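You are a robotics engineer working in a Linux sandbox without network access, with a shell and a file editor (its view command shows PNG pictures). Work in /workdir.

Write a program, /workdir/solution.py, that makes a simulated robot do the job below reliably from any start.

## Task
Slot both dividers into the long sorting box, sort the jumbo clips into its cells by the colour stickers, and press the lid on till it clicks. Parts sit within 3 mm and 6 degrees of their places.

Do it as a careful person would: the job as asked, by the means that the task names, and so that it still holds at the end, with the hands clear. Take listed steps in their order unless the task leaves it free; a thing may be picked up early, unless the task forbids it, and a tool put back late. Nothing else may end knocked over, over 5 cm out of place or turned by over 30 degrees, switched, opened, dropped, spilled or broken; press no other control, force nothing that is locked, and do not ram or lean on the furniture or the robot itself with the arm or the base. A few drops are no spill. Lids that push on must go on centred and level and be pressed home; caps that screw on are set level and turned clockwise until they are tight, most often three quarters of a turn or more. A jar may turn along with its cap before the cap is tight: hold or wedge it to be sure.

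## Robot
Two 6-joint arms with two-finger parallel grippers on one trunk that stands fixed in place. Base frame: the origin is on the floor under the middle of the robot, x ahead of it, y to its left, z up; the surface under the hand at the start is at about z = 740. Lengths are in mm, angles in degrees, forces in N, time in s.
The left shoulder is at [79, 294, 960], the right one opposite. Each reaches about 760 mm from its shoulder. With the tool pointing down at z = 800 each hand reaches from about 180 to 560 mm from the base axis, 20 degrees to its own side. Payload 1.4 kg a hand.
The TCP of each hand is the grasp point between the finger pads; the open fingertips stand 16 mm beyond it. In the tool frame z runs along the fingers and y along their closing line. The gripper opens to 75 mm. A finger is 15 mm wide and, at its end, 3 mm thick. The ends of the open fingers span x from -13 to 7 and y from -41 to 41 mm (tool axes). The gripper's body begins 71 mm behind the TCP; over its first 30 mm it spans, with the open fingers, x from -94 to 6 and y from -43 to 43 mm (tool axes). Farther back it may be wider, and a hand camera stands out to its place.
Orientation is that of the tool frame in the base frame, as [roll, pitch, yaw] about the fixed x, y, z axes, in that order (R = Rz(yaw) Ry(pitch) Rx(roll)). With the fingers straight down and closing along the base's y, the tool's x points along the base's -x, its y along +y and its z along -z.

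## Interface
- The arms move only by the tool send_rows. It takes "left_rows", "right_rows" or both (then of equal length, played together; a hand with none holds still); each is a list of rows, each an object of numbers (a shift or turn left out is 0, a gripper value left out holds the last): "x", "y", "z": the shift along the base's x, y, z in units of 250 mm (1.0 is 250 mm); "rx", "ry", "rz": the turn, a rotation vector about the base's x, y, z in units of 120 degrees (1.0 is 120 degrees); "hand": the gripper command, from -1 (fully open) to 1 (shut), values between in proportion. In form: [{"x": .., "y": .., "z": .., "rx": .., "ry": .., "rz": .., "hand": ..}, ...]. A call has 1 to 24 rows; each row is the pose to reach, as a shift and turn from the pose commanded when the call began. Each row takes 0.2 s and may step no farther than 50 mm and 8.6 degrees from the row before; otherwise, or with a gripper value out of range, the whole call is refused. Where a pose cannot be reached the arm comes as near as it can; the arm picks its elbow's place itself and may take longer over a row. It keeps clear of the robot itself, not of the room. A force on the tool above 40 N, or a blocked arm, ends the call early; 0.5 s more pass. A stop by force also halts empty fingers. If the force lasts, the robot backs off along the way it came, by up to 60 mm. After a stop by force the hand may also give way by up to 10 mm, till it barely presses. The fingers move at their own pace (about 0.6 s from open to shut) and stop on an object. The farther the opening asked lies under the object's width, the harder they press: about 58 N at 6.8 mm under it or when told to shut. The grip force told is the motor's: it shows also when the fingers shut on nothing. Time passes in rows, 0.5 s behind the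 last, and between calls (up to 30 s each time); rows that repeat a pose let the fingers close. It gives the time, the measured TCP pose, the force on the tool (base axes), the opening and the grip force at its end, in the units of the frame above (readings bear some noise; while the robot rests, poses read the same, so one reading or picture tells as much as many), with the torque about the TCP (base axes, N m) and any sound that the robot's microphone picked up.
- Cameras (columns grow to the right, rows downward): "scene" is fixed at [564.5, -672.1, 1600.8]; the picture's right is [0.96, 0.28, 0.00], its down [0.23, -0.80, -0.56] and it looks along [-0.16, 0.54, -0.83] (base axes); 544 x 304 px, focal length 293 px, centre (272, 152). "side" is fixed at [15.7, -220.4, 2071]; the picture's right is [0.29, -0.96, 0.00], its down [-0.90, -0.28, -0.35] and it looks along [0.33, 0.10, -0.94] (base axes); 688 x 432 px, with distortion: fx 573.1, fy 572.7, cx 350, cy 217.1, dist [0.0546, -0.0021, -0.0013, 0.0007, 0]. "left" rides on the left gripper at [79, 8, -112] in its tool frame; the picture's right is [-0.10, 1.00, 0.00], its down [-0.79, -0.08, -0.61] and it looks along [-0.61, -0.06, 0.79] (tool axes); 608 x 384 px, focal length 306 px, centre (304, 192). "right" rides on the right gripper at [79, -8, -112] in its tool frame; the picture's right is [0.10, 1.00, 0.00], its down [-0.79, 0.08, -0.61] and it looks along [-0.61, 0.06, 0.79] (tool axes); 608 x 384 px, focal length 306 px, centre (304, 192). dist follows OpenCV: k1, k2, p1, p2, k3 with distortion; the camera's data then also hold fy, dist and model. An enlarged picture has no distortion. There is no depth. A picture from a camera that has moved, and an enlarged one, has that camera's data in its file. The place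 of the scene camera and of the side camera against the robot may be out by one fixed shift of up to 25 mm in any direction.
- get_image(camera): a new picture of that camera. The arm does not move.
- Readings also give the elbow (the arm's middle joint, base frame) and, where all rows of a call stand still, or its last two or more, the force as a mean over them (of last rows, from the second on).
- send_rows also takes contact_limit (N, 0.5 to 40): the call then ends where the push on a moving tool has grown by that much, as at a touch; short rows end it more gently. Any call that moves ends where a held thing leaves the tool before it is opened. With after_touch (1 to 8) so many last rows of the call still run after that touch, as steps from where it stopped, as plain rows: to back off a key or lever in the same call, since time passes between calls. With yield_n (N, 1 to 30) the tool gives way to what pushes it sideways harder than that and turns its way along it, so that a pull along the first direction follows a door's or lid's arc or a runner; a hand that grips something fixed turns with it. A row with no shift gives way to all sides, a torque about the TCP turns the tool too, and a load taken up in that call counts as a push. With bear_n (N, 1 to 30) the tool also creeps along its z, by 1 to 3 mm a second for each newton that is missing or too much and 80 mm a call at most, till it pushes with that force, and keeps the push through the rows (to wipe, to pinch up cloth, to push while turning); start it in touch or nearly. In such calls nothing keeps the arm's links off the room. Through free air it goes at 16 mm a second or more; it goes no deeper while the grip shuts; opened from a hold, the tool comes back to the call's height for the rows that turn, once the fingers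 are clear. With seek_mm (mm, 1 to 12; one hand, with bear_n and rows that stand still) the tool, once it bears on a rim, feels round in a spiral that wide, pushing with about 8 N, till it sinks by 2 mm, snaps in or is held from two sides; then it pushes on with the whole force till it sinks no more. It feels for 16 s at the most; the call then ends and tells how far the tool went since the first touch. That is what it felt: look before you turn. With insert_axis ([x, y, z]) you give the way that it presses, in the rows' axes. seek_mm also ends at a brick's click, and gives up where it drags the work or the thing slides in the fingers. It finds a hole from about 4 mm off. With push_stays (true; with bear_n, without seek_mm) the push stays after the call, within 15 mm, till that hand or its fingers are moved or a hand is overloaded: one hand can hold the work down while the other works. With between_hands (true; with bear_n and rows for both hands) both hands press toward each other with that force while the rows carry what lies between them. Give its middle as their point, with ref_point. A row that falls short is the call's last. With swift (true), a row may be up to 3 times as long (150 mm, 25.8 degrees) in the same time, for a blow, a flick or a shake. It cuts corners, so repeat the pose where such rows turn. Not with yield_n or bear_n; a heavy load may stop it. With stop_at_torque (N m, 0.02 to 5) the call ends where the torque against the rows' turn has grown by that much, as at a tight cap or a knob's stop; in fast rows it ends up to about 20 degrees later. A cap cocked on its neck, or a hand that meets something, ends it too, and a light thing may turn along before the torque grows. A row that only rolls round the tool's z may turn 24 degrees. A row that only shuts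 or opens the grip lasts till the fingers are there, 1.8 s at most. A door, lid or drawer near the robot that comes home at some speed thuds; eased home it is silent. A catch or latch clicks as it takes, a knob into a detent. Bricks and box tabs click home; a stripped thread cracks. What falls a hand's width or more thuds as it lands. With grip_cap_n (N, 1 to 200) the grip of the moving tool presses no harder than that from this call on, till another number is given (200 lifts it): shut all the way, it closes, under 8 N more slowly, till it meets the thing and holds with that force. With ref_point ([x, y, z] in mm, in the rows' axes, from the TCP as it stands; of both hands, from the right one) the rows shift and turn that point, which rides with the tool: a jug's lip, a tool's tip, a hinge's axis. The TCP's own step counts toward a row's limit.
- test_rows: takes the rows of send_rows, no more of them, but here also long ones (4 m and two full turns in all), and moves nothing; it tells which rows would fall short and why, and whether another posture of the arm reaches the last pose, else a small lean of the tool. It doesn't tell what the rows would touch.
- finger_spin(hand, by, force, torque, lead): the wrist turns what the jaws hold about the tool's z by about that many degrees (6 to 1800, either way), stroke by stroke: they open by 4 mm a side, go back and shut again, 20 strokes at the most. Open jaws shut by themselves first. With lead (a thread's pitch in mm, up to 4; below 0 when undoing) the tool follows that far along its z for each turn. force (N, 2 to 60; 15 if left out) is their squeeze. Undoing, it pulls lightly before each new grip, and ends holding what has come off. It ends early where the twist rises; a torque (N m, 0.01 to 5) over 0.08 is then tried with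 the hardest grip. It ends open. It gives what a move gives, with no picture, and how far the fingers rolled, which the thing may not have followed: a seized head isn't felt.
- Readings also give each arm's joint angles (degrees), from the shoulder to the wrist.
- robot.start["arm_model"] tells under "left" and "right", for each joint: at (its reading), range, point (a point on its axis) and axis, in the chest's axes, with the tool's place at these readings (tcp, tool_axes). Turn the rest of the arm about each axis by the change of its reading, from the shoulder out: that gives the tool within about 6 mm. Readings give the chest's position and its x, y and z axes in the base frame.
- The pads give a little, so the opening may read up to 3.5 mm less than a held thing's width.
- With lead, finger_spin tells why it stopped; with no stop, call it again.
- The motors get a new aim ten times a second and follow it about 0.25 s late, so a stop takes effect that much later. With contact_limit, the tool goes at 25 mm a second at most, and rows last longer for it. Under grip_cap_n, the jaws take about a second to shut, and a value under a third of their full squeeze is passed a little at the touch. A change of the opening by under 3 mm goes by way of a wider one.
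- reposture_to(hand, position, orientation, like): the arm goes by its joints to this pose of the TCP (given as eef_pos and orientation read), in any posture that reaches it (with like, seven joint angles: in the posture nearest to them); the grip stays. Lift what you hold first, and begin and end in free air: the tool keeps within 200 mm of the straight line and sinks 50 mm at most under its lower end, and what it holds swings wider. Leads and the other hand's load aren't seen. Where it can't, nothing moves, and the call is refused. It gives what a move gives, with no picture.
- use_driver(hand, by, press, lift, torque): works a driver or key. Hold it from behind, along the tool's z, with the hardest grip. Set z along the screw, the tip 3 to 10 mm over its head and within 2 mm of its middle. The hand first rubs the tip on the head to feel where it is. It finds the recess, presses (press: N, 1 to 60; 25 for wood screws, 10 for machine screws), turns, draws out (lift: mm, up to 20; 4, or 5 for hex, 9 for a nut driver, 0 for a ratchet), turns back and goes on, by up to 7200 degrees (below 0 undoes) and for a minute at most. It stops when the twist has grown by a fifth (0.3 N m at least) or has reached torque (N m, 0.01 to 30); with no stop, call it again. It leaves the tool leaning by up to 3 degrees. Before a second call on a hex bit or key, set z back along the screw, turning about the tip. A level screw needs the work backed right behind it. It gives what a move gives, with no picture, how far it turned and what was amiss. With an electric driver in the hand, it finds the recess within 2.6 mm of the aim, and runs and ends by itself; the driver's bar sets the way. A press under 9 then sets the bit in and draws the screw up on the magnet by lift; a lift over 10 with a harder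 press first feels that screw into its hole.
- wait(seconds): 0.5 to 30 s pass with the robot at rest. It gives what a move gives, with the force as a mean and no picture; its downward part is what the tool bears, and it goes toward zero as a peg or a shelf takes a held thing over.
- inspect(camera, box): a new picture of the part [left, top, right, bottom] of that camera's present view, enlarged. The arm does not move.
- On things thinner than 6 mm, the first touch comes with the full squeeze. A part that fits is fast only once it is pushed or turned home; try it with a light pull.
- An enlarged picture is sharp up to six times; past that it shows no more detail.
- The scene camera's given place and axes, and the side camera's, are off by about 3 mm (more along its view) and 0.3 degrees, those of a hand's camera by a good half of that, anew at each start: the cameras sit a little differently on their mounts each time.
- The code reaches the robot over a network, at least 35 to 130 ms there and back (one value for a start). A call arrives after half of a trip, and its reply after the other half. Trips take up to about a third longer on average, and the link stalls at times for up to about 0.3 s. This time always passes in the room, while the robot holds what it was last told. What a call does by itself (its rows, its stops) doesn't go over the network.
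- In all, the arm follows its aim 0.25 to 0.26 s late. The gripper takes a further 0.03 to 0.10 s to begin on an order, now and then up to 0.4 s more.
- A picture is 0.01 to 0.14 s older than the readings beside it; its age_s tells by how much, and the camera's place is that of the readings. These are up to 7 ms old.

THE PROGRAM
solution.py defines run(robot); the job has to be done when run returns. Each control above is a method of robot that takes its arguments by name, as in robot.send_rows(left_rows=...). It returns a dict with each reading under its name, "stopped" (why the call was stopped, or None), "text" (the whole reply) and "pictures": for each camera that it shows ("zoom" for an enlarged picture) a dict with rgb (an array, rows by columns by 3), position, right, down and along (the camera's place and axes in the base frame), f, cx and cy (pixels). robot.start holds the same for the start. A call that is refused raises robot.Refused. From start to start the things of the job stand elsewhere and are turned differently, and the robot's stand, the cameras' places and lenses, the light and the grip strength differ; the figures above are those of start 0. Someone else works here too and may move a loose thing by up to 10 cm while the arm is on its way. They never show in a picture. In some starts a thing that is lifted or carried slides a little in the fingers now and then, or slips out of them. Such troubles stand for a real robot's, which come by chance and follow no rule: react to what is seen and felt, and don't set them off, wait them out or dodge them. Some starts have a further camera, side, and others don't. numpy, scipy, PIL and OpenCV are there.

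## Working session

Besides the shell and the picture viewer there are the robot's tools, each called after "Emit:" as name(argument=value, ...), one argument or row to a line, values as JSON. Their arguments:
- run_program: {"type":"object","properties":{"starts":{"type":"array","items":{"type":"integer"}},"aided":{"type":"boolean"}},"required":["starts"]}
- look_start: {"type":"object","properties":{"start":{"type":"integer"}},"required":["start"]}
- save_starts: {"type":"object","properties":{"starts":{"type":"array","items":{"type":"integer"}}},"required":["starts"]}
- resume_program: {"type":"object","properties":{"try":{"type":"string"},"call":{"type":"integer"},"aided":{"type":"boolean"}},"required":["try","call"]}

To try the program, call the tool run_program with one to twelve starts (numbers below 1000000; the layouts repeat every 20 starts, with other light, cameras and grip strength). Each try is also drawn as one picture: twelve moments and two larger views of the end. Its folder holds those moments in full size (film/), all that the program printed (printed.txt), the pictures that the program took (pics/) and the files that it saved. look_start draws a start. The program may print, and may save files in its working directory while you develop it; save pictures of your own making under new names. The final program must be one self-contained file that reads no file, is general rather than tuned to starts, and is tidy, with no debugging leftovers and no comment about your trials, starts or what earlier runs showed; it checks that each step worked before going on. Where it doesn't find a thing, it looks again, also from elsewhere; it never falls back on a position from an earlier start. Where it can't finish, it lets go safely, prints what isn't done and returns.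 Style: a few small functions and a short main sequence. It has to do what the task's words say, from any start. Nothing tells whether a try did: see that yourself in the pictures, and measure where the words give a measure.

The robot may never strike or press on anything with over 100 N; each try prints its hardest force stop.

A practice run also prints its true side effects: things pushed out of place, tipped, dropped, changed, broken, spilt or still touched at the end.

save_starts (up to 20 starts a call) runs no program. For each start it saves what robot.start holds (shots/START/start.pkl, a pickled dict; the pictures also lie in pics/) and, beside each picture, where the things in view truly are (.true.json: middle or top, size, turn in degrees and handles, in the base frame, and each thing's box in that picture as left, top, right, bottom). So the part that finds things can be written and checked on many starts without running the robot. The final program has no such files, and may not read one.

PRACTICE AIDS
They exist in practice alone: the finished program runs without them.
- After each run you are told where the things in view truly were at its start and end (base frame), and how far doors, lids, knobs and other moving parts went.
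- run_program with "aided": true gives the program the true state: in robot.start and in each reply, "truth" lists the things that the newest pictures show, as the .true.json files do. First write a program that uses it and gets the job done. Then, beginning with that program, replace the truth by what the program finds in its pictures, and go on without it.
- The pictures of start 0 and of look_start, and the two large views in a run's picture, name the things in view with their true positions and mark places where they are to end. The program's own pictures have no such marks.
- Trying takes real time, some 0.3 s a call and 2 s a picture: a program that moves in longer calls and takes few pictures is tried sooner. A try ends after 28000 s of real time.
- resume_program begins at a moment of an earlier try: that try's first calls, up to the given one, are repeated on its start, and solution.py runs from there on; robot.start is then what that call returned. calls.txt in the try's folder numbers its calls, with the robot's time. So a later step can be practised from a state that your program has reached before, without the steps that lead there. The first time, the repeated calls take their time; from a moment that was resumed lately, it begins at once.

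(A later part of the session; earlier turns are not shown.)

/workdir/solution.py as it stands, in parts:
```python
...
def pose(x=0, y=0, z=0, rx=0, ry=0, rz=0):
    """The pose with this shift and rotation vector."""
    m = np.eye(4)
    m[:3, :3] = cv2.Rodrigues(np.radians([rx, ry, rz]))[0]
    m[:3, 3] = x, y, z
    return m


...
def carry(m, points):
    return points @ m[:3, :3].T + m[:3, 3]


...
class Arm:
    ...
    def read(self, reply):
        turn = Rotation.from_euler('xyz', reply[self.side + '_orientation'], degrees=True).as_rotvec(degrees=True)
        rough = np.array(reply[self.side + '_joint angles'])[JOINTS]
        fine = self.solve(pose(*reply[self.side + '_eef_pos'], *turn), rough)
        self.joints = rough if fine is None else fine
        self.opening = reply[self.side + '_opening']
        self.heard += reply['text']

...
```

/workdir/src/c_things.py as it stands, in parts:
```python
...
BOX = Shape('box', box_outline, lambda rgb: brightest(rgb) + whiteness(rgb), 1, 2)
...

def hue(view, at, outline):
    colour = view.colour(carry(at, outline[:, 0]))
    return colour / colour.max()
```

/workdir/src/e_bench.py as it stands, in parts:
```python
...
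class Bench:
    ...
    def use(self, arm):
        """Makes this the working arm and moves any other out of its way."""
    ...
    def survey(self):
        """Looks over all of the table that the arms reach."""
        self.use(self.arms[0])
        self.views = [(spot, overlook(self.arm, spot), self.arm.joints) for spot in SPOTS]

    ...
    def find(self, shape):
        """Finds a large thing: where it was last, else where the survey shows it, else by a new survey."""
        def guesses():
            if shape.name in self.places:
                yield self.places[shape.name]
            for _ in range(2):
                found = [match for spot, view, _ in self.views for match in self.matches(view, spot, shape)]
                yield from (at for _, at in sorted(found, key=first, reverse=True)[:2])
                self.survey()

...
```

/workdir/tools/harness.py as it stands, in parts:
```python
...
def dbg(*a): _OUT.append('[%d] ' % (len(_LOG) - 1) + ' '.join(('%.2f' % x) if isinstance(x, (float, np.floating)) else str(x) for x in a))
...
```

```bash
cd /workdir && cat src/e_bench.py src/f_steps.py; cat tools/harness.py
```

```text
# ---------------------------------------------------------------- what is known of the table

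SPOTS = [pose(x, y) for x, y in [(290, 240), (490, 240), (490, 80), (290, 80), (290, -100), (490, -100),
                                 (490, -280), (490, -460), (290, -460), (290, -280)]]
HEIGHTS = {'box': FLOOR, 'block': TABLE + 14, 'lid': TABLE + 9}


class Bench:
    """The two arms, and where they last saw the things."""

    def __init__(self, robot):
        self.arms = [Arm(robot, side) for side in ('right', 'left')]
        self.arm, self.views, self.places, self.stickers = None, [], {}, {}

    @property
    def box(self):
        return self.places['box']

    def use(self, arm):
        """Makes this the working arm and moves any other out of its way."""
        if arm is not self.arm:
            for other in self.arms:
                if other is not arm:
                    side = np.sign(other.points[0, 1])
                    travel(other, pose(z=max(0, CRUISE + 30 - other.tool[2, 3])) @ other.tool)
                    travel(other, pose(250, 470 * side, 950, rz=30 * side) @ DOWN)
        self.arm = arm

    def survey(self):
        """Looks over all of the table that the arms reach."""
        self.use(self.arms[0])
        self.views = [(spot, overlook(self.arm, spot), self.arm.joints) for spot in SPOTS]

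    def plausible(self, view, shape, at):
        """Tells a thing from other rectangles by its colour and place."""
        if shape is BLOCK:
            red, green, blue = hue(view, at, arc(0, 0, 13))
            return red == 1 and .55 < green < .92 and .2 < blue < .75
        if shape is LID:
            edge = shape.outline((inv(at) @ view.camera)[:3, 3])
            return apart(at, self.box) > 40 and view.colour(carry(at, edge[:, 0] + edge[:, 2])).min() > 85
        return True

    def matches(self, view, spot, shape):
        """Each (merit, pose) of a large thing near the spot; what is hidden of it lowers the merit."""
        found = []
        for rise_by in (0, -16, 16) if shape is BOX else (0,):
            plane = pose(*spot[:2, 3], HEIGHTS[shape.name] + rise_by)
            for _, guess in search(view, shape, plane, 130, range(0, 360 if shape is BOX else 180, 3), 2):
                at, hits = fit(view, shape, guess, LOOSE if shape is BOX else FLAT, (5, 2, .8))
                if self.plausible(view, shape, at):
                    found.append((np.nan_to_num(hits, nan=.25).mean(), at))
        return found

    def find(self, shape):
        """Finds a large thing: where it was last, else where the survey shows it, else by a new survey."""
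        def guesses():
            if shape.name in self.places:
                yield self.places[shape.name]
            for _ in range(2):
                found = [match for spot, view, _ in self.views for match in self.matches(view, spot, shape)]
                yield from (at for _, at in sorted(found, key=first, reverse=True)[:2])
                self.survey()

        for at in guesses():
            for roll in (0, 25):
                spot, view = at, overlook(self.arm, at, 300, roll, 380)
                merit, at = max(self.matches(view, spot, shape), key=first, default=(0, at))
                dbg('find', shape.name, merit, twist(at))
                if merit > .65 and apart(spot, at) < 40:
                    self.places[shape.name] = level(at, at[2, 3])
                    return self.places[shape.name]
        raise Trouble(f'the {shape.name} is nowhere to be seen')

    def track(self, shape, radius=10, name=None):
        """Looks again, from where the hand is, at a large thing."""
        name = name or shape.name
        self.places[name] = see(self.arm, shape, level(self.places[name], HEIGHTS[name]), radius, least=.5)
        return self.places[name]

    def calibrate(self):
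        """Each arm learns its camera's mount, its joint offsets and the stickers' colours from views of the box."""
        centres = []
        for arm in self.arms:
            self.use(arm)
            box, sightings, hues, mounted = self.find(BOX), [], [], False
            for roll in (0, -40, 40):
                overlook(arm, box, 220, roll)
                mounted = mounted or arm.find_fingers()
                box = see(arm, BOX, box, 30, LOOSE)
                sightings.append((arm.joints, inv(arm.view.camera) @ box))
                hues.append([hue(arm.view, box, arc(x, y, 6)) for x, y in CELLS])
                box = arm.calibrate([(joints, arm.mount @ seen) for joints, seen in sightings], FLOOR)
            dbg('calibrated', arm.side, mounted, arm.offsets, twist(box), np.median(hues, 0).ravel())
            self.places['box'], self.stickers[arm] = level(box, FLOOR), np.median(hues, 0)
            centres.append(box[:2, 3])
        swings = [np.radians(np.cross([0, 0, 1], self.box[:3, 3] - arm.points[0]))[:2] for arm in self.arms]
        turns = np.linalg.solve(np.c_[swings[0], -swings[1]], centres[1] - centres[0])
        for arm, turn in zip(self.arms, turns):
            arm.offsets[0] += turn
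        self.box[:2, 3] += swings[1] * turns[1]
        dbg('turns', turns, twist(self.box))
        right = self.arms[0]
        for _, view, joints in self.views:
            view.camera = right.forward(joints + right.offsets) @ right.mount

    def over_box(self, seat, hold):
        """Carries the hand over a seat of the box, wherever that has got to; gives the seat as the hand faces it."""
        for attempt in range(2):
            faced = inv(self.box) @ facing(self.arm, self.box @ seat, hold)[1]
            travel(self.arm, raised(self.box @ faced @ hold))
            try:
                self.track(BOX, 14)
                return faced
            except Trouble:
                self.find(BOX)
        raise Trouble('the box is lost from view')


# ---------------------------------------------------------------- dividers

SLOTS = [pose(x, z=18) for x in (-29.95, 29.95)]    # the tops of the seated dividers, in the box's frame
DIVIDER_HOLDS = [pose(z=-7) @ stance(lean) for lean in (0, 10, -10, 20, 30)]
DIVIDER_FEET = np.array([(0, -23.5, -18), (0, 23.5, -18)])


def take(arm, drop, width, force):
    """Lowers the open fingers round a thing of this width, grips it and lifts it."""
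    arm.slide((0, 0, -drop), step=3)
    arm.grip(0, grip_cap_n=force)
    dbg('took', arm.opening)
    check_hold(arm, width)
    rise(arm)
    check_hold(arm, width)


def check_hold(arm, width):
    if not width - 3.5 < arm.opening < width + 1.5:
        raise Trouble(f'the fingers are {arm.opening} mm apart, not {width}')


def pick_divider(bench, slot):
    block = bench.find(BLOCK)
    arm, hold = plan(bench.arms, [block @ pose(-25), block @ pose(25), bench.box @ slot], DIVIDER_HOLDS)
    bench.use(arm)
    bench.places['block'] = block = facing(arm, block, hold)[1]
    travel(arm, pose(z=12) @ raised(block @ hold), 66)
    block = bench.track(BLOCK)
    share, divider = max((fit_any_way(arm.view, STANDING, block @ pose(x, z=10), (1, 2, 1, 1, 3, 1))
                          for x in (-25, 25)), key=first)
    dbg('standing', share)
    if share < .62:
        raise Trouble('no divider stands in the block')

    def wanted():
        nonlocal divider
        divider = see(arm, STANDING, level(divider, TABLE + 24), 5, (3, 3, 2, .5, 2, 2))
        return level(divider, divider[2, 3]) @ hold

    take(arm, line_up(arm, wanted, 12, [(0, -24, TIP), (0, 24, TIP)], 1.5, 60), 47, 20)
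    return hold


def insert_divider(bench, slot, hold):
    """Lowers the held divider between the ribs, trying again where it lands beside them or on the rim."""
    arm, slot, held = bench.arm, bench.over_box(slot, hold), inv(hold)
    for _ in range(6):
        check_hold(arm, 47)
        held = inv(arm.tool) @ see(arm, DIVIDER, arm.tool @ held, 7, (3, 1, 3, 3, 8, 3))
        drop = line_up(arm, lambda: bench.track(BOX, 5) @ slot @ inv(held), 21.5, carry(held, DIVIDER_FEET), .55)
        arm.slide((0, 0, 11 - drop), step=1.5)
        seat = bench.track(BOX, 5) @ slot
        feet = carry(inv(seat) @ see(arm, DIVIDER, arm.tool @ held, 4, (2, .2, .2, .3, 8, 1), .3), DIVIDER_FEET)
        dbg('FEET', (feet - DIVIDER_FEET).ravel())
        if abs(feet[:, 0]).max() < 2 and feet[:, 2].max() < -3.5:
            arm.grip(54)
            return rise(arm)
        arm.move(pose(z=22) @ arm.tool, step=8)
    raise Trouble('the divider does not go between the ribs')


def seat_divider(bench, slot, hold):
    """Sees that the divider is down in its slot, and pushes it there if it is not."""
    arm, slot = bench.arm, bench.over_box(slot, hold)
    for _ in range(3):
        seat = bench.track(BOX) @ slot
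        view = arm.look(around(seat @ pose(z=-5), 40, 70))
        share, at = max((fit_any_way(view, DIVIDER, seat @ pose(z=z), (.1, .5, 3, 2, .3, .3)) for z in (0, 4, 8)),
                        key=first)
        proud = (carry(inv(seat) @ at, DIVIDER_FEET) - DIVIDER_FEET)[:, 2].max()
        dbg('SEATED', share, proud, twist(inv(seat) @ at))
        if share > .5 and proud < 1.8:
            return
        arm.grip(24)
        drop = line_up(arm, lambda: bench.track(BOX) @ slot @ pose(z=7) @ hold, 14, [(0, 0, TIP)], 2)
        arm.slide((0, 0, -drop - 5), step=3)
        rise(arm)
        arm.grip(60)
    raise Trouble('the divider does not sit in its slot')


def slot_divider(bench, slot):
    hold = pick_divider(bench, slot)
    insert_divider(bench, slot, hold)
    seat_divider(bench, slot, hold)


# ---------------------------------------------------------------- clips

CLIPS_TO_A_CELL = 2
CLIP_HOLDS = [pose(lean / 10, z=-2.2) @ stance(lean, side) for side in (0, -8, 8, -16, 16)
              for lean in (12, 20, 0, -12, 28, -22)]
Clip = namedtuple('Clip', 'at cell')


def cell_of(bench, arm, view, at):
    """The cell whose sticker is nearest in colour to the clip."""
    return int(norm(bench.stickers[arm] - hue(view, at, CLIP_PATH), axis=1).argmin())


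def find_clips(bench, shapes=(CLIP,), height=TABLE + 11):
    """The clips that the survey shows outside the box, the clearest first."""
    found = [(*fit_any_way(view, shape, guess, (5, 5, 5, 3, 3, 5)), view)
             for (spot, view, _), shape in product(bench.views, shapes)
             for score, guess in search(view, shape, pose(z=height) @ spot, 130, range(0, 180, 5), 14) if score > .5]
    clips = []
    for share, at, view in sorted(found, key=first, reverse=True):
        inside = (abs((inv(bench.box) @ at)[:2, 3]) < (90, 25)).all()
        if share > .58 and not inside and all(apart(at, clip.at) > 20 for clip in clips):
            clips.append(Clip(level(at, height), cell_of(bench, bench.arms[0], view, at)))
    dbg('clips', [(c.cell, *c.at[:2, 3].round().tolist()) for c in clips])
    return clips


def mouth(cell):
    """Where a clip is let go, in the box's frame."""
    return pose(*CELLS[cell], RIM - 2.5)


def next_move(bench, clips, freed):
    """The next clip with an arm and hold for it, and a freed place to pass it on to if no arm reaches its cell."""
    for arms in ([bench.arm], bench.arms):
        for clip in sorted(clips, key=lambda clip: apart(clip.at, bench.box)):
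            with suppress(Trouble):
                return clip, *plan(arms, [clip.at, bench.box @ mouth(clip.cell)], CLIP_HOLDS[:18]), None
    for clip, place in product(clips, freed):
        with suppress(Trouble):
            plan(bench.arms, [place, bench.box @ mouth(clip.cell)], CLIP_HOLDS[:6])
            return clip, *plan(bench.arms, [clip.at, place], CLIP_HOLDS), place
    raise Trouble('no arm reaches the clips that are left')


def pick_clip(bench, at, hold):
    """Picks a clip up by its sides; gives where it lay and its cell."""
    arm, at = bench.arm, facing(bench.arm, at, hold)[1]
    travel(arm, raised(at @ hold), 40)
    at = see(arm, CLIP, at, 16)
    cell = cell_of(bench, arm, arm.view, at)
    dbg('CLIP', cell, hue(arm.view, at, CLIP_PATH), arm.side, twist(hold @ DOWN)[3:])

    def wanted():
        nonlocal at
        at = see(arm, CLIP, level(at, at[2, 3]), 6)
        return at @ hold

    take(arm, line_up(arm, wanted, 10, [(0, 0, TIP)], 1.5, 21), 11, 15)
    return at, cell


def drop_clip(bench, cell, hold):
    """Lets the held clip go inside its cell, with the fingers too close together to wedge there."""
    arm, seat = bench.arm, bench.over_box(mouth(cell), hold)
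    check_hold(arm, 11)
    arm.look(around(arm.tool @ inv(hold), 75, 30)); note('clipheld', arm.tool @ inv(hold), cell)
    drop = line_up(arm, lambda: bench.track(BOX) @ seat @ hold, 12, [(0, 0, TIP)], 1.3)
    arm.slide((0, 0, -drop), step=3)
    check_hold(arm, 11)
    arm.grip(13.5)
    dbg('released', arm.opening, twist(inv(bench.box @ seat) @ arm.tool @ inv(hold)))
    rise(arm)
    arm.grip(50)
    bench.track(BOX)
    arm.look(around(bench.box @ pose(*CELLS[cell]), 75, 40)); note('cell', bench.box @ pose(*CELLS[cell]), cell)


def sort_clips(bench):
    clips, freed, filled = find_clips(bench), [], []
    for _ in range(30):
        if len(filled) == CLIPS_TO_A_CELL * len(CELLS):
            return
        if not clips:
            bench.survey()
            clips = find_clips(bench)
        clip, arm, hold, place = next_move(bench, clips, freed)
        clips = [other for other in clips if other is not clip]
        try:
            bench.use(arm)
            at, cell = pick_clip(bench, clip.at, hold)
            if place is None:
                drop_clip(bench, cell, hold)
                filled.append(cell)
                freed.append(level(at, TABLE + 11))
            else:
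                goal = facing(arm, place, hold)[1] @ hold
                travel(arm, raised(goal))
                arm.slide((0, 0, -1 - line_up(arm, lambda: goal, 10, [(0, 0, TIP)], 1.5)), step=3)
                arm.grip(18)
                rise(arm)
                clips.append(Clip(place, cell))
        except Trouble as trouble:
            dbg('TROUBLE', trouble)
            recover(bench)
    raise Trouble(f'only {len(filled)} clips are sorted')


# ---------------------------------------------------------------- lid

LID_HOLDS = [pose(-32, z=-5) @ stance(lean) for lean in (14, 22, 30)]
LID_ENDS = np.array([(-92, 0, -9), (92, 0, -9)])


def close_lid(bench):
    lid = bench.find(LID)
    arm, hold = plan(bench.arms, [lid, bench.box @ pose(z=RIM)], LID_HOLDS)
    bench.use(arm)
    bench.places['lid'] = lid = facing(arm, lid, hold)[1]
    travel(arm, raised(lid @ hold), 75)
    take(arm, line_up(arm, lambda: bench.track(LID) @ hold, 12, [(0, 0, TIP)], 1.3), 55, 20)
    held = inv(arm.tool) @ see(arm, LID, arm.tool @ inv(hold), 6, (5, 2, 3, 1, 3, 2))
    seat = bench.over_box(pose(z=RIM + 9), hold)
    see(arm, LID, arm.tool @ held, 4, (5, 2, 3, 1, 3, 2), 0)
    wanted = lambda: bench.track(STICKERS, 5, 'box') @ seat @ inv(held)
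    drop = line_up(arm, wanted, 3, carry(held, LID_ENDS), .6)
    for k in range(3):
        arm.slide((0, 0, -6), step=1.5); dbg('down', twist(held @ inv(held) @ inv(wanted() @ held) @ arm.tool @ held))
    arm.grip(66); rise(arm); wanted(); tell(arm)
    bench.over_box(seat, stance(0)); tell(arm)
    travel(arm, bench.box @ seat @ pose(z=4) @ stance(0), 30)
    for k in range(8):
        arm.slide((0, 0, -10), step=3); dbg(arm.tool[:3, 3], arm.robot.last[arm.side + '_wrist_force'])
        if arm.robot.last[arm.side + '_wrist_force'][2] > 30: break
    rise(arm); arm.move(raised(bench.box @ seat @ hold), opening=75); wanted(); tell(arm)


# ---------------------------------------------------------------- the job


def recover(bench):
    rise(bench.arm)
    bench.arm.grip(75)


def run(robot):
    bench = Bench(robot)
    for arm in bench.arms:
        arm.find_fingers()
    bench.survey()
    bench.calibrate()
    steps = [lambda: slot_divider(bench, SLOTS[0]), lambda: slot_divider(bench, SLOTS[1]), lambda: sort_clips(bench), lambda: close_lid(bench)]
    for step in steps:
        for attempt in range(2):
            try:
                step()
                break
            except Trouble as trouble:
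                dbg('TROUBLE', trouble)
                recover(bench)


# ======== dev harness ========
import pickle as _pk, traceback as _tb, sys as _sys
np.set_printoptions(precision=2, suppress=True, linewidth=200)
_LOG, _FITS, _OUT, _VIEWS, _NOTES = [], [], [], {}, []
def dbg(*a): _OUT.append('[%d] ' % (len(_LOG) - 1) + ' '.join(('%.2f' % x) if isinstance(x, (float, np.floating)) else str(x) for x in a))
def note(*a): _NOTES.append((len(_LOG) - 1, *a))
def _slim(r): return {**r, 'pictures': {k: {a: b for a, b in p.items() if a != 'rgb'} for k, p in r['pictures'].items()}}
class _Rec:
    def __init__(s, robot):
        s.r = robot; s.start = robot.start; s.Refused = robot.Refused; _LOG.append(('start', {}, _slim(robot.start))); s.last = robot.start
    def __getattr__(s, n):
        f = getattr(s.r, n)
        def g(**k):
            r = f(**k); _LOG.append((n, k, _slim(r))); s.last = r
            for p in r['pictures'].values(): p['call'] = len(_LOG) - 1
            if r['stopped']: dbg('STOPPED', r['stopped'])
            for l in r['text'].split('\n'):
                if 'sound' in l or 'heard' in l or 'click' in l: dbg('SOUND', l)
            return r
        return g
_init = View.__init__
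def _vinit(s, picture, *a): _init(s, picture, *a); s.call = picture.get('call', 0); _VIEWS[s.call] = a
View.__init__ = _vinit
_fit = fit
_fe = find_edges
_LAST = [0]
def find_edges(v, s, o, *a): _LAST[0] = o; return _fe(v, s, o, *a)
def fit(view, shape, *a, **k):
    m, hits = _fit(view, shape, *a, **k); outline = _LAST[0]
    _FITS.append((view.call, shape.name, view.project(carry(m, outline[:, 0])).astype(np.float32), hits.astype(np.float16), m, view.camera))
    return m, hits
_run = run
def run(robot):
    try: _run(_Rec(robot))
    except Exception: dbg(_tb.format_exc()); raise
    finally:
        _pk.dump((_LOG, _FITS, _VIEWS, _NOTES), open('log.pkl', 'wb')); open('dbg.txt', 'w').write('\n'.join(_OUT) + '\n')
def tell(arm):
    r = arm.robot.last
    if r.get('truth'):
        T = r['truth']['things'] if isinstance(r['truth'], dict) else r['truth']
        dbg('TRUE', [(t['name'][-7:], t['centre'], t['yaw'], t['tilt'], t.get('foot_top_z')) for t in T if 'long' in t['name']])
```

```bash
cd /workdir; cat tools/dev.py tools/show.py; for d in runs/012_*; do echo $d; cut -c1-220 $d/dbg.txt | head -70; done
```

```text
dbg=note=lambda *a:None
import glob,json,pickle,sys,os
for _f in sorted(glob.glob('/workdir/src/*.py')): exec(open(_f).read())
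sys.path.insert(0,'/workdir/tools'); from mont import mont
np.set_printoptions(precision=2, suppress=True, linewidth=200)
def load(run,call):
    f=glob.glob(f'/workdir/runs/{run}/pics/{call:03d}_*.png')[0]; j=json.load(open(f[:-4]+'.json')); j['rgb']=cv2.imread(f)[:,:,::-1]; return j
def cam(j):
    m=np.eye(4); m[:3,:3]=Rotation.from_matrix(np.transpose([j[k] for k in('right','down','along')])).as_matrix(); m[:3,3]=j['position']; return m
def draw(view,items,k=2):
    im=cv2.resize(np.nan_to_num(view.rgb,nan=60).astype(np.uint8)[:,:,::-1],None,fx=k,fy=k,interpolation=cv2.INTER_CUBIC)
    for sh,m,hits in items:
        outline=sh.outline((inv(m)@view.camera)[:3,3])
        for p,h in zip(view.project(carry(m,outline[:,0])),hits if hits is not None else np.ones(len(outline))):
            if abs(p).max()<5000: cv2.circle(im,tuple((((p+.5)*k-.5)*8).round().astype(int).tolist()),10,(0,255,0) if h==1 else (0,0,255) if h==0 else (255,0,255),-1,cv2.LINE_AA,3)
    return im
class Fake:
    def __init__(s,n=0): s.start=pickle.load(open(f'/workdir/shots/{n}/start.pkl','rb'))
class Run:
    def __init__(s,name):
        s.name=name.rstrip('/').split('/')[-1]; s.log,s.fits,s.views,s.notes=pickle.load(open(f'/workdir/runs/{s.name}/log.pkl','rb'))
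        s.num=dict(zip([i for i,l in enumerate(s.log) if i and l[2]['pictures']],sorted({int(os.path.basename(f).split('_')[0]) for f in glob.glob(f'/workdir/runs/{s.name}/pics/*.png')}-{0})))
    def view(s,call):
        v=View(load(s.name,s.num[call]),*s.views[call]); v.call=call; return v
def runs(prefix): return [Run(f) for f in sorted(glob.glob(f'/workdir/runs/{prefix}*'),key=lambda f:(f.split('_')[0],int(f.split('start')[1]))) if os.path.exists(f+'/log.pkl')]
def truth(n):
    T={}
    for f in sorted(glob.glob(f'/workdir/shots/{n%20}/pics/*.true.json')):
        for t in json.load(open(f))['things']: T[t['name'],tuple(t['centre'])]=t
    return list(T.values())
exec(open('/workdir/tools/dev.py').read())
def shot(r,c,over=True):
    im=load(r.name,r.num[c])['rgb'][:,:,::-1].copy()
    best={}
    for f in r.fits:
        if f[0]==c and over:
            k=(f[1],tuple((f[4][:2,3]/25).round())); 
            if k not in best or support(f[3].astype(float))>=support(best[k][3].astype(float)): best[k]=f
    for f in best.values():
        for p,h in zip(f[2],f[3]):
            if abs(p).max()<5000: cv2.circle(im,tuple((p*8).round().astype(int).tolist()),5,(0,255,0) if h==1 else (0,0,255) if h==0 else (255,0,255),-1,cv2.LINE_AA,3)
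    return im
if __name__=='__main__':
    ims=[];L=[];over=True
    for a in sys.argv[2:]:
        if 'start' in a: r=Run(a); continue
        if a=='raw': over=not over; continue
        for c in ([int(a)] if '-' not in a else [c for c in r.num if int(a.split('-')[0])<=c<=int(a.split('-')[1])]):
            ims.append(shot(r,c,over)); L.append(f'{r.name} {c}')
    cols=int(sys.argv[1]); mont(ims,'/workdir/tmp/a.png',cols,size={4:(480,303),5:(384,243),6:(320,202)}.get(cols,(608,384)),labels=L)
runs/012_start12
[26] find box 0.84 [ 406.8  -122.28  739.79   -1.64    1.81  -28.56]
[30] see box 0.86 [ 0.68  4.54  0.93 -2.23  1.33  0.18] 740.72
[33] see box 0.85 [ 0.7  -0.08 -0.94  0.61  0.62 -0.42] 740.38
[36] see box 0.85 [ 0.61 -0.37  3.26  1.29 -1.04  0.44] 743.92
[36] calibrated right True [ 0.    0.41 -0.9  -1.65  0.04 -2.02] [ 425.61 -112.02  743.31    0.35   -0.09  -26.46] [0.46 1.   0.31 0.56 0.73 1.   1.   0.91 0.79 1.   0.44 0.3  1.   0.87 0.26]
[40] find box 0.85 [ 409.93 -122.34  748.41   -2.87    0.04  -27.77]
[44] see box 0.88 [-1.27 -0.42 -1.05 -2.36 -0.8  -0.32] 747.36
[47] see box 0.75 [ 1.52  0.53  1.57  0.43 -0.09  0.2 ] 742.86
[50] see box 0.94 [ 0.1   2.44  0.02 -0.67 -0.41  0.2 ] 741.77
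[50] calibrated left True [-0.   -0.13  0.66  1.18  1.68 -0.3 ] [ 409.66 -105.03  741.05   -0.39    0.03  -27.28] [0.57 1.   0.45 0.59 0.75 1.   1.   0.92 0.77 1.   0.44 0.29 1.   0.87 0.27]
[50] turns [2.3  1.15] [417.79 -98.   741.3    0.     0.   -27.28]
[52] find block 0.81 [ 313.35 -244.38  757.96    0.05   -0.17  118.33]
[57] see block 0.19 [ 1.99 11.01 -0.29  0.    0.08 -6.4 ] 753.71
[57] TROUBLE the block is not where it was
[61] find block 0.76 [ 335.72 -239.75  753.75    0.05    0.63  123.  ]
[63] see block 0.76 [-1.54  2.77 -0.1  -0.48 -0.02 -0.61] 753.90
[63] standing 0.91
[64] see standing divider 0.93 [ 0.7   0.01 -0.67 -0.64  2.64  0.33] 763.33
[66] see standing divider 0.86 [-1.44  0.64 -2.09 -0.33  3.25  0.68] 761.91
[66] miss [-0.35  2.5  10.99 -1.24  2.51 10.7 ]
[68] see standing divider 0.98 [-0.31  0.14 -1.58 -0.14 -2.91  0.07] 762.42
[68] miss [-0.05 -0.38 12.05  0.25 -0.38 12.15]
[70] took 46.40
[73] see box 0.77 [-2.6   0.22 -0.82 -0.63 -0.27  2.84] 740.48
[74] see divider 0.89 [ 0.53 -0.19  0.33 -0.59  0.22 -0.26] 799.03
[75] see box 0.77 [ 0.01 -0.03 -0.87 -0.66 -0.25  0.01] 740.43
[77] see box 0.78 [-0.25  1.1  -1.18 -0.56 -0.45  0.12] 740.12
[77] miss [-1.15  2.09 22.43 -1.5   2.09 22.41]
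[79] see box 0.77 [ 0.17  0.04 -1.06 -0.69 -0.43  0.03] 740.24
[79] miss [-1.07 -1.14 22.68 -0.82 -1.14 22.84]
[81] see box 0.78 [ 0.14 -0.02 -0.86 -0.54 -0.41 -0.01] 740.44
[81] miss [-0.17  0.29 20.22 -0.23  0.29 19.94]
[83] see box 0.81 [-0.45  0.26 -0.41 -0.49 -0.17 -0.06] 740.89
[84] see divider 0.93 [-0.01 -0.02  0.06  0.03  0.04  0.01] 770.84
[84] FEET [ 0.43  0.6  12.16  0.43  0.6  11.93]
[88] see box 0.89 [ 0.31 -0.58 -1.01 -0.51 -0.19 -0.12] 740.29
[89] see box 0.93 [ 0.41  0.04 -1.52 -0.5  -0.22 -0.03] 739.78
[89] Traceback (most recent call last):
  File "solution.py", line 961, in run
    try: _run(_Rec(robot))
         ~~~~^^^^^^^^^^^^^
  File "solution.py", line 921, in run
    step()
    ~~~~^^
  File "solution.py", line 917, in <lambda>
    steps = [lambda: slot_divider(bench, SLOTS[0]), lambda: slot_divider(bench, SLOTS[1]), lambda: sort_clips(bench), lambda: close_lid(bench)]
                     ~~~~~~~~~~~~^^^^^^^^^^^^^^^^^
  File "solution.py", line 763, in slot_divider
    seat_divider(bench, slot, hold)
    ~~~~~~~~~~~~^^^^^^^^^^^^^^^^^^^
  File "solution.py", line 745, in seat_divider
    view = arm.look(around(seat @ pose(z=-5), 40, 70))
                    ^^^^^^
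NameError: name 'around' is not defined. Did you mean: 'round'?

runs/012_start16
[26] find box 0.85 [ 462.25 -142.57  738.31   -0.97    1.33 -105.99]
[30] see box 0.87 [-0.37  0.71  0.52 -1.62  0.22  0.07] 738.83
[33] see box 0.80 [-1.05  2.94 -0.06 -0.72  0.02 -0.24] 741.25
[36] see box 0.90 [-0.18  0.19  0.93  0.11 -0.41  0.31] 742.07
[36] calibrated right True [-0.   -0.8   0.86 -1.3   0.93 -2.1 ] [ 472.09 -145.49  741.64   -0.03   -0.14 -103.94] [0.51 1.   0.49 0.5  0.69 1.   1.   0.95 0.92 1.   0.46 0.36 1.   0.91 0.36]
[40] find box 0.70 [ 468.39 -150.42  748.08   -0.85   -0.52 -104.23]
[44] see box 0.75 [ 2.15  0.78 -2.16  0.47 -1.47 -0.99] 745.92
[47] see box 0.74 [-1.14  1.23  3.26  0.11  0.12  0.29] 744.54
[50] see box 0.71 [-2.78  2.45 -1.11  0.35 -0.61  0.1 ] 741.11
[50] calibrated left True [-0.   -0.41  0.6   0.96  0.37 -1.07] [ 465.98 -142.82  740.86   -0.31   -0.29 -105.53] [0.66 1.   0.66 0.59 0.72 1.   1.   0.96 0.92 1.   0.54 0.48 1.   0.91 0.5 ]
[50] turns [0.86 0.49] [ 469.73 -139.39  741.3    -0.     -0.   -105.53]
[52] find block 0.68 [ 486.33 -339.74  753.21   -0.04   -0.86   95.06]
[57] see block 0.82 [  8.52 -12.01   1.11   0.03   0.73   2.71] 755.11
[57] standing 0.94
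[58] see standing divider 0.99 [ 0.44  0.03 -0.5   0.   -2.43 -0.12] 763.50
[60] see standing divider 0.99 [-0.15  0.39  0.18  0.11 -2.45 -0.11] 764.18
[60] miss [ 0.4  -0.75 11.06  0.15 -0.75 11.12]
[62] took 46.50
[65] see box 0.85 [ 0.43 -0.19  1.45 -0.21 -0.3   2.23] 742.75
[66] see divider 0.88 [-0.28 -0.35  2.72  0.62 -0.56  0.69] 799.81
[67] see box 0.85 [ 0.01 -0.01  1.4  -0.24 -0.28 -0.03] 742.70
[69] see box 0.89 [-1.52 -0.55  1.33 -0.02 -0.12  0.28] 742.63
[69] miss [ 2.35  0.8  21.29  2.25  0.8  21.54]
[71] see box 0.88 [ 0.16  0.12  1.59 -0.04 -0.14  0.04] 742.89
[71] miss [-1.01  0.97 22.42 -1.13  0.96 22.39]
[73] see box 0.88 [-0.08  0.11  1.34 -0.04 -0.06  0.  ] 742.64
[73] miss [-0.6  -0.04 21.67 -0.72 -0.04 21.72]
[75] see box 0.90 [ 0.1   0.02  1.39  0.03 -0.12 -0.03] 742.69
[75] miss [ 0.13 -0.8  19.81  0.11 -0.8  19.93]
[77] see box 0.89 [ 0.03 -0.05  1.17 -0.05 -0.12 -0.04] 742.47
[77] miss [-0.25  0.09 20.78 -0.16  0.09 20.83]
[79] see box 0.91 [-0.28 -0.12  1.15 -0.04 -0.02 -0.01] 742.45
[80] see divider 0.94 [ 0.94  0.13  0.02 -0.04  3.13 -0.24] 773.26
[80] FEET [ 0.13  0.12 12.88  0.22  0.12 12.82]
[84] see box 1.00 [ 2.41 -1.7   1.67 -0.19  0.07 -0.01] 742.97
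[85] see box 1.00 [-0.27  0.34  1.64 -0.24  0.07 -0.03] 742.94
[85] Traceback (most recent call last):
  File "solution.py", line 961, in run
    try: _run(_Rec(robot))
         ~~~~^^^^^^^^^^^^^
  File "solution.py", line 921, in run
    step()
    ~~~~^^
  File "solution.py", line 917, in <lambda>
    steps = [lambda: slot_divider(bench, SLOTS[0]), lambda: slot_divider(bench, SLOTS[1]), lambda: sort_clips(bench), lambda: close_lid(bench)]
                     ~~~~~~~~~~~~^^^^^^^^^^^^^^^^^
  File "solution.py", line 763, in slot_divider
    seat_divider(bench, slot, hold)
    ~~~~~~~~~~~~^^^^^^^^^^^^^^^^^^^
  File "solution.py", line 745, in seat_divider
    view = arm.look(around(seat @ pose(z=-5), 40, 70))
                    ^^^^^^
NameError: name 'around' is not defined. Did you mean: 'round'?

runs/012_start7
[26] find box 0.87 [ 361.42 -235.31  739.82    1.88    1.29   24.51]
[30] see box 0.94 [ 0.75 -4.82  0.19  1.9   0.69 -0.3 ] 740.01
[33] see box 0.89 [ 0.43 -0.02 -0.17 -0.02 -0.21 -0.07] 741.13
[36] see box 0.95 [ 0.04  2.44 -0.57  0.33 -0.11  0.53] 740.64
[36] calibrated right True [ 0.   -0.63  0.52 -0.82  1.88  0.13] [ 369.29 -245.74  740.96    0.25    0.04   24.49] [0.54 1.   0.46 0.56 0.74 1.   1.   0.95 0.83 1.   0.46 0.32 1.   0.9  0.28]
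[41] find box 0.83 [ 354.96 -272.3   764.45   -2.78   -1.48   21.62]
[45] see box 0.74 [ 1.06  1.83 -0.94 -3.55 -0.77 -0.36] 763.51
[48] see box 0.79 [ 3.66  0.87 -1.62  0.97 -0.51  0.5 ] 739.66
[51] see box 0.79 [ 4.14  0.17  1.12 -0.39  0.4  -0.08] 742.76
[51] calibrated left True [-0.    0.34  0.81  2.49  1.11  2.91] [ 354.68 -242.3   741.36   -0.14    0.2    24.61] [0.67 1.   0.56 0.66 0.8  1.   1.   0.92 0.77 1.   0.52 0.39 1.   0.87 0.39]
[51] turns [2.   1.33] [ 367.27 -235.46  741.3     0.      0.     24.61]
[53] find block 0.70 [ 263.97 -419.02  753.87   -0.18   -0.17  112.21]
[58] see block 0.22 [ -6.55 -11.42  -0.08  -0.11   0.03   2.36] 753.92
[58] TROUBLE the block is not where it was
[62] find block 0.80 [ 297.18 -406.34  751.41   -0.18    0.8   115.46]
[64] see block 0.82 [ 0.51 -0.27 -0.12  0.   -0.25 -0.39] 753.88
[64] standing 0.94
[65] see standing divider 0.84 [-0.15 -0.02 -0.64 -0.26  0.74 -0.01] 763.36
[67] see standing divider 0.99 [-0.13  0.32 -0.52 -0.29  2.81  0.39] 763.48
[67] miss [ 1.43  2.52 10.35  1.05  2.52 10.08]
[69] see standing divider 0.99 [ 0.    0.24 -0.57 -0.21  3.17  0.09] 763.43
[69] miss [ 1.02  0.03 11.97  0.73  0.03 11.96]
[71] took 46.30
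[74] see box 0.74 [-0.54  1.23  0.12  0.46  0.02  1.86] 741.42
[75] see divider 0.86 [ 0.37 -0.18  1.38 -0.49 -0.35 -0.05] 797.75
[76] see box 0.74 [-0.03  0.02  0.17  0.43  0.04  0.  ] 741.47
[78] see box 0.78 [ 0.67 -0.48  0.36  0.39 -0.05 -0.07] 741.66
[78] miss [ 0.4   0.19 21.82  0.5   0.2  22.12]
[80] see box 0.88 [-0.23 -0.19  0.29  0.33  0.08 -0.1 ] 741.59
[81] see divider 0.91 [-0.04  0.21  0.05  0.11 -0.02  0.06] 770.41
[81] FEET [ 0.1   0.11 10.56 -0.05  0.1  11.  ]
[85] see box 0.94 [-0.44 -4.02  0.19  0.29 -0.06 -0.34] 741.49
[86] see box 0.93 [ 1.05 -0.26  0.6   0.28 -0.14  0.01] 741.90
[86] Traceback (most recent call last):
  File "solution.py", line 961, in run
    try: _run(_Rec(robot))
         ~~~~^^^^^^^^^^^^^
  File "solution.py", line 921, in run
    step()
    ~~~~^^
  File "solution.py", line 917, in <lambda>
    steps = [lambda: slot_divider(bench, SLOTS[0]), lambda: slot_divider(bench, SLOTS[1]), lambda: sort_clips(bench), lambda: close_lid(bench)]
                     ~~~~~~~~~~~~^^^^^^^^^^^^^^^^^
  File "solution.py", line 763, in slot_divider
    seat_divider(bench, slot, hold)
    ~~~~~~~~~~~~^^^^^^^^^^^^^^^^^^^
  File "solution.py", line 745, in seat_divider
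    view = arm.look(around(seat @ pose(z=-5), 40, 70))
                    ^^^^^^
NameError: name 'around' is not defined. Did you mean: 'round'?
```

View /workdir/start0/pics/000_scene.png

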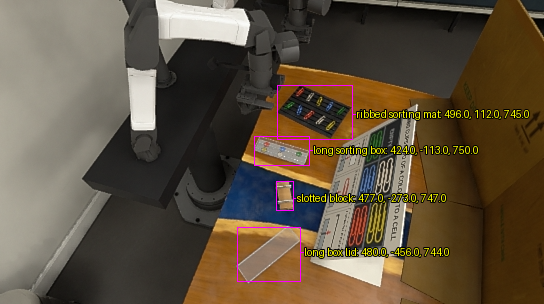

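```bash
cd /workdir && python - <<'E'
import re
p='src/c_things.py'; s=open(p).read()
s=s.replace('''def hue(view''','''def around(at, length, width):
    """The corners of a rectangle about this pose."""
    return carry(at, np.array(list(product((-length / 2, length / 2), (-width / 2, width / 2), [0]))))


def hue(view''')
open(p,'w').write(s)
p='tools/harness.py'; s=open(p).read()
s=s.replace("dbg(_tb.format_exc()); raise","dbg(_tb.format_exc()); print('CRASH', _tb.format_exc()[-200:])")
open(p,'w').write(s)
p='src/e_bench.py'; s=open(p).read()
s=s.replace('''    def find(self, shape):
        """Finds a large thing: where it was last, else where the survey shows it, else by a new survey."""''','''    def find(self, shape, arm=None):
        """Finds a large thing: where it was last, else where the survey shows it, else by a new survey."""''')
s=s.replace('''        for at in guesses():
            for roll''','''        for at in guesses():
            self.use(arm or min(self.arms, key=lambda arm: norm(at[:2, 3] - arm.points[0, :2])))
            for roll''')
s=s.replace('''            self.use(arm)
            box, sightings, hues, mounted = self.find(BOX), [], [], False''','''            box, sightings, hues, mounted = self.find(BOX, arm), [], [], False''')
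s=s.replace("self.find(BOX)\n","self.find(BOX, self.arm)\n")
open(p,'w').write(s)
E
cat > tools/check.py <<'E'
import ast,sys,builtins,symtable
src=open(sys.argv[1]).read(); top=symtable.symtable(src,'s','exec')
defined={s.get_name() for s in top.get_symbols() if s.is_assigned() or s.is_imported() or s.is_namespace()}
used=set()
def walk(t):
    for s in t.get_symbols():
        if s.is_referenced() and (s.is_global() or t is top):
            used.add(s.get_name())
            if s.get_name() not in defined and not hasattr(builtins,s.get_name()): print('UNDEFINED',s.get_name(),'in',t.get_name())
    for c in t.get_children(): walk(c)
walk(top)
un=sorted(defined-used-{'run','tell','note'})
if un: print('unused',un)
tree=ast.parse(src)
attrs={n.attr for n in ast.walk(tree) if isinstance(n,ast.Attribute)}
for c in ast.walk(tree):
    if isinstance(c,ast.ClassDef):
        for f in c.body:
            if isinstance(f,ast.FunctionDef) and f.name not in attrs and not f.name.startswith('__'): print('unused method',f.name)
E
cat > tools/build.sh <<'E'
cd /workdir; cat src/*.py tools/harness.py > solution.py; python tools/check.py solution.py
E
sh tools/build.sh
```

```text
unused ['ANY_CLIP', '_sys']
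```

Emit:
run_program(
  starts=[7,12,16],
  aided=true,
)

```text
start 7: the program ran to its end; ended at 465 s after 430 calls; force stops 0; side effects: none; picture: runs/013_start7/film.png
truly, at the start (base frame, mm): long sorting box middle [367.0, -241.0, 750.0], turned 25.0 degrees; box divider middle [284.0, -387.0, 755.0], turned -66.0 degrees; box divider middle [304.0, -433.0, 755.0], turned -66.0 degrees; jumbo clip middle [298.0, 34.0, 751.0], turned -95.0 degrees; jumbo clip middle [299.0, -51.0, 751.0], turned 76.0 degrees; jumbo clip middle [344.0, 31.0, 751.0], turned -86.0 degrees; jumbo clip middle [344.0, -53.0, 751.0], turned 106.0 degrees; jumbo clip middle [387.0, 28.0, 751.0], turned -79.0 degrees; jumbo clip middle [386.0, -54.0, 751.0], turned 76.0 degrees; jumbo clip middle [432.0, 27.0, 751.0], turned 91.0 degrees; jumbo clip middle [434.0, -54.0, 751.0], turned -100.0 degrees; jumbo clip middle [480.0, 27.0, 751.0], turned -99.0 degrees; jumbo clip middle [477.0, -57.0, 751.0], turned -99.0 degrees; long box lid middle [380.0, -427.0, 744.0], turned 90.0 degrees; ribbed sorting mat middle [388.0, -12.0, 745.0], turned -91.0 degrees; slotted block middle [294.0, -410.0, 747.0], turned -66.0 degrees
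truly, at the end (base frame, mm): long sorting box middle [367.0, -242.0, 750.0], turned 24.0 degrees; box divider middle [340.0, -255.0, 751.0], turned 24.0 degrees; box divider middle [394.0, -230.0, 751.0], turned 24.0 degrees; jumbo clip middle [422.0, -226.0, 744.0], turned -153.0 degrees; jumbo clip middle [299.0, -51.0, 755.0], turned 76.0 degrees; jumbo clip middle [364.0, -236.0, 744.0], turned -157.0 degrees; jumbo clip middle [370.0, -251.0, 743.0], turned 33.0 degrees; jumbo clip middle [418.0, -210.0, 744.0], turned -160.0 degrees; jumbo clip middle [424.0, -227.0, 743.0], turned 30.0 degrees; jumbo clip middle [366.0, -251.0, 744.0], turned 22.0 degrees; jumbo clip middle [360.0, -229.0, 743.0], turned -158.0 degrees; jumbo clip middle [318.0, -280.0, 743.0], turned -160.0 degrees; jumbo clip middle [416.0, -209.0, 743.0], turned -152.0 degrees; long box lid middle [367.0, -242.0, 758.0], turned -156.0 degrees; slotted block middle [291.0, -405.0, 747.0], turned -66.0 degrees; ribbed sorting mat middle [388.0, -13.0, 745.0], turned -91.0 degrees

start 12: the program ran to its end; ended at 2089 s after 1744 calls; force stops 0; side effects: none; picture: runs/013_start12/film.png
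truly, at the start (base frame, mm): long sorting box middle [414.0, -110.0, 750.0], turned -27.0 degrees; box divider middle [317.0, -224.0, 755.0], turned -60.0 degrees; box divider middle [342.0, -268.0, 755.0], turned -60.0 degrees; jumbo clip middle [321.0, 186.0, 751.0], turned -106.0 degrees; jumbo clip middle [305.0, 103.0, 751.0], turned 65.0 degrees; jumbo clip middle [366.0, 175.0, 751.0], turned -97.0 degrees; jumbo clip middle [350.0, 93.0, 751.0], turned 95.0 degrees; jumbo clip middle [407.0, 164.0, 751.0], turned -90.0 degrees; jumbo clip middle [390.0, 83.0, 751.0], turned 65.0 degrees; jumbo clip middle [451.0, 154.0, 751.0], turned 80.0 degrees; jumbo clip middle [438.0, 74.0, 751.0], turned -111.0 degrees; jumbo clip middle [498.0, 145.0, 751.0], turned -110.0 degrees; jumbo clip middle [479.0, 63.0, 751.0], turned -110.0 degrees; long box lid middle [406.0, -394.0, 744.0], turned 10.0 degrees; ribbed sorting mat middle [400.0, 124.0, 745.0], turned -102.0 degrees; slotted block middle [330.0, -246.0, 747.0], turned -60.0 degrees
truly, at the end (base frame, mm): long sorting box middle [395.0, -128.0, 750.0], turned -29.0 degrees; box divider middle [421.0, -143.0, 751.0], turned -29.0 degrees; box divider middle [369.0, -113.0, 751.0], turned -29.0 degrees; jumbo clip middle [444.0, -167.0, 744.0], turned 151.0 degrees; jumbo clip middle [338.0, -109.0, 743.0], turned -44.0 degrees; jumbo clip middle [398.0, -120.0, 744.0], turned 151.0 degrees; jumbo clip middle [350.0, 92.0, 751.0], turned 95.0 degrees; jumbo clip middle [450.0, -144.0, 743.0], turned 152.0 degrees; jumbo clip middle [445.0, -165.0, 743.0], turned -27.0 degrees; jumbo clip middle [389.0, -138.0, 743.0], turned -28.0 degrees; jumbo clip middle [404.0, -112.0, 743.0], turned 150.0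 degrees; jumbo clip middle [498.0, 145.0, 751.0], turned -110.0 degrees; jumbo clip middle [452.0, -144.0, 744.0], turned 153.0 degrees; long box lid middle [395.0, -128.0, 759.0], turned -29.0 degrees; slotted block middle [326.0, -242.0, 747.0], turned -60.0 degrees; ribbed sorting mat middle [400.0, 124.0, 745.0], turned -102.0 degrees

start 16: the program ran to its end; ended at 561 s after 488 calls; force stops 0; side effects: none; picture: runs/013_start16/film.png
truly, at the start (base frame, mm): long sorting box middle [468.0, -142.0, 750.0], turned -104.0 degrees; box divider middle [491.0, -308.0, 755.0], turned -83.0 degrees; box divider middle [497.0, -358.0, 755.0], turned -83.0 degrees; jumbo clip middle [359.0, 120.0, 751.0], turned -79.0 degrees; jumbo clip middle [383.0, 39.0, 751.0], turned 92.0 degrees; jumbo clip middle [404.0, 131.0, 751.0], turned -70.0 degrees; jumbo clip middle [427.0, 49.0, 751.0], turned 122.0 degrees; jumbo clip middle [446.0, 139.0, 751.0], turned -63.0 degrees; jumbo clip middle [468.0, 60.0, 751.0], turned 92.0 degrees; jumbo clip middle [490.0, 151.0, 751.0], turned 107.0 degrees; jumbo clip middle [514.0, 74.0, 751.0], turned -84.0 degrees; jumbo clip middle [535.0, 164.0, 751.0], turned -83.0 degrees; jumbo clip middle [556.0, 82.0, 751.0], turned -83.0 degrees; long box lid middle [468.0, -456.0, 744.0], turned -2.0 degrees; ribbed sorting mat middle [458.0, 101.0, 745.0], turned -75.0 degrees; slotted block middle [494.0, -333.0, 747.0], turned -83.0 degrees
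truly, at the end (base frame, mm): long sorting box middle [438.0, -145.0, 750.0], turned -108.0 degrees; box divider middle [428.0, -173.0, 751.0], turned -109.0 degrees; box divider middle [448.0, -116.0, 751.0], turned -108.0 degrees; jumbo clip middle [412.0, -196.0, 744.0], turned -108.0 degrees; jumbo clip middle [442.0, -83.0, 743.0], turned 78.0 degrees; jumbo clip middle [451.0, -150.0, 744.0], turned -109.0 degrees; jumbo clip middle [431.0, -140.0, 743.0], turned 73.0 degrees; jumbo clip middle [434.0, -206.0, 743.0], turned -106.0 degrees; jumbo clip middle [413.0, -195.0, 743.0], turned 74.0 degrees; jumbo clip middle [431.0, -139.0, 744.0], turned 72.0 degrees; jumbo clip middle [451.0, -148.0, 743.0], turned -112.0 degrees; jumbo clip middle [440.0, -82.0, 744.0], turned -107.0 degrees; jumbo clip middle [432.0, -203.0, 744.0], turned -108.0 degrees; long box lid middle [438.0, -144.0, 759.0], turned 72.0 degrees; slotted block middle [493.0, -332.0, 747.0], turned -84.0 degrees; sorting chart middle [710.0, -183.0, 873.0], turned -89.0 degrees
```

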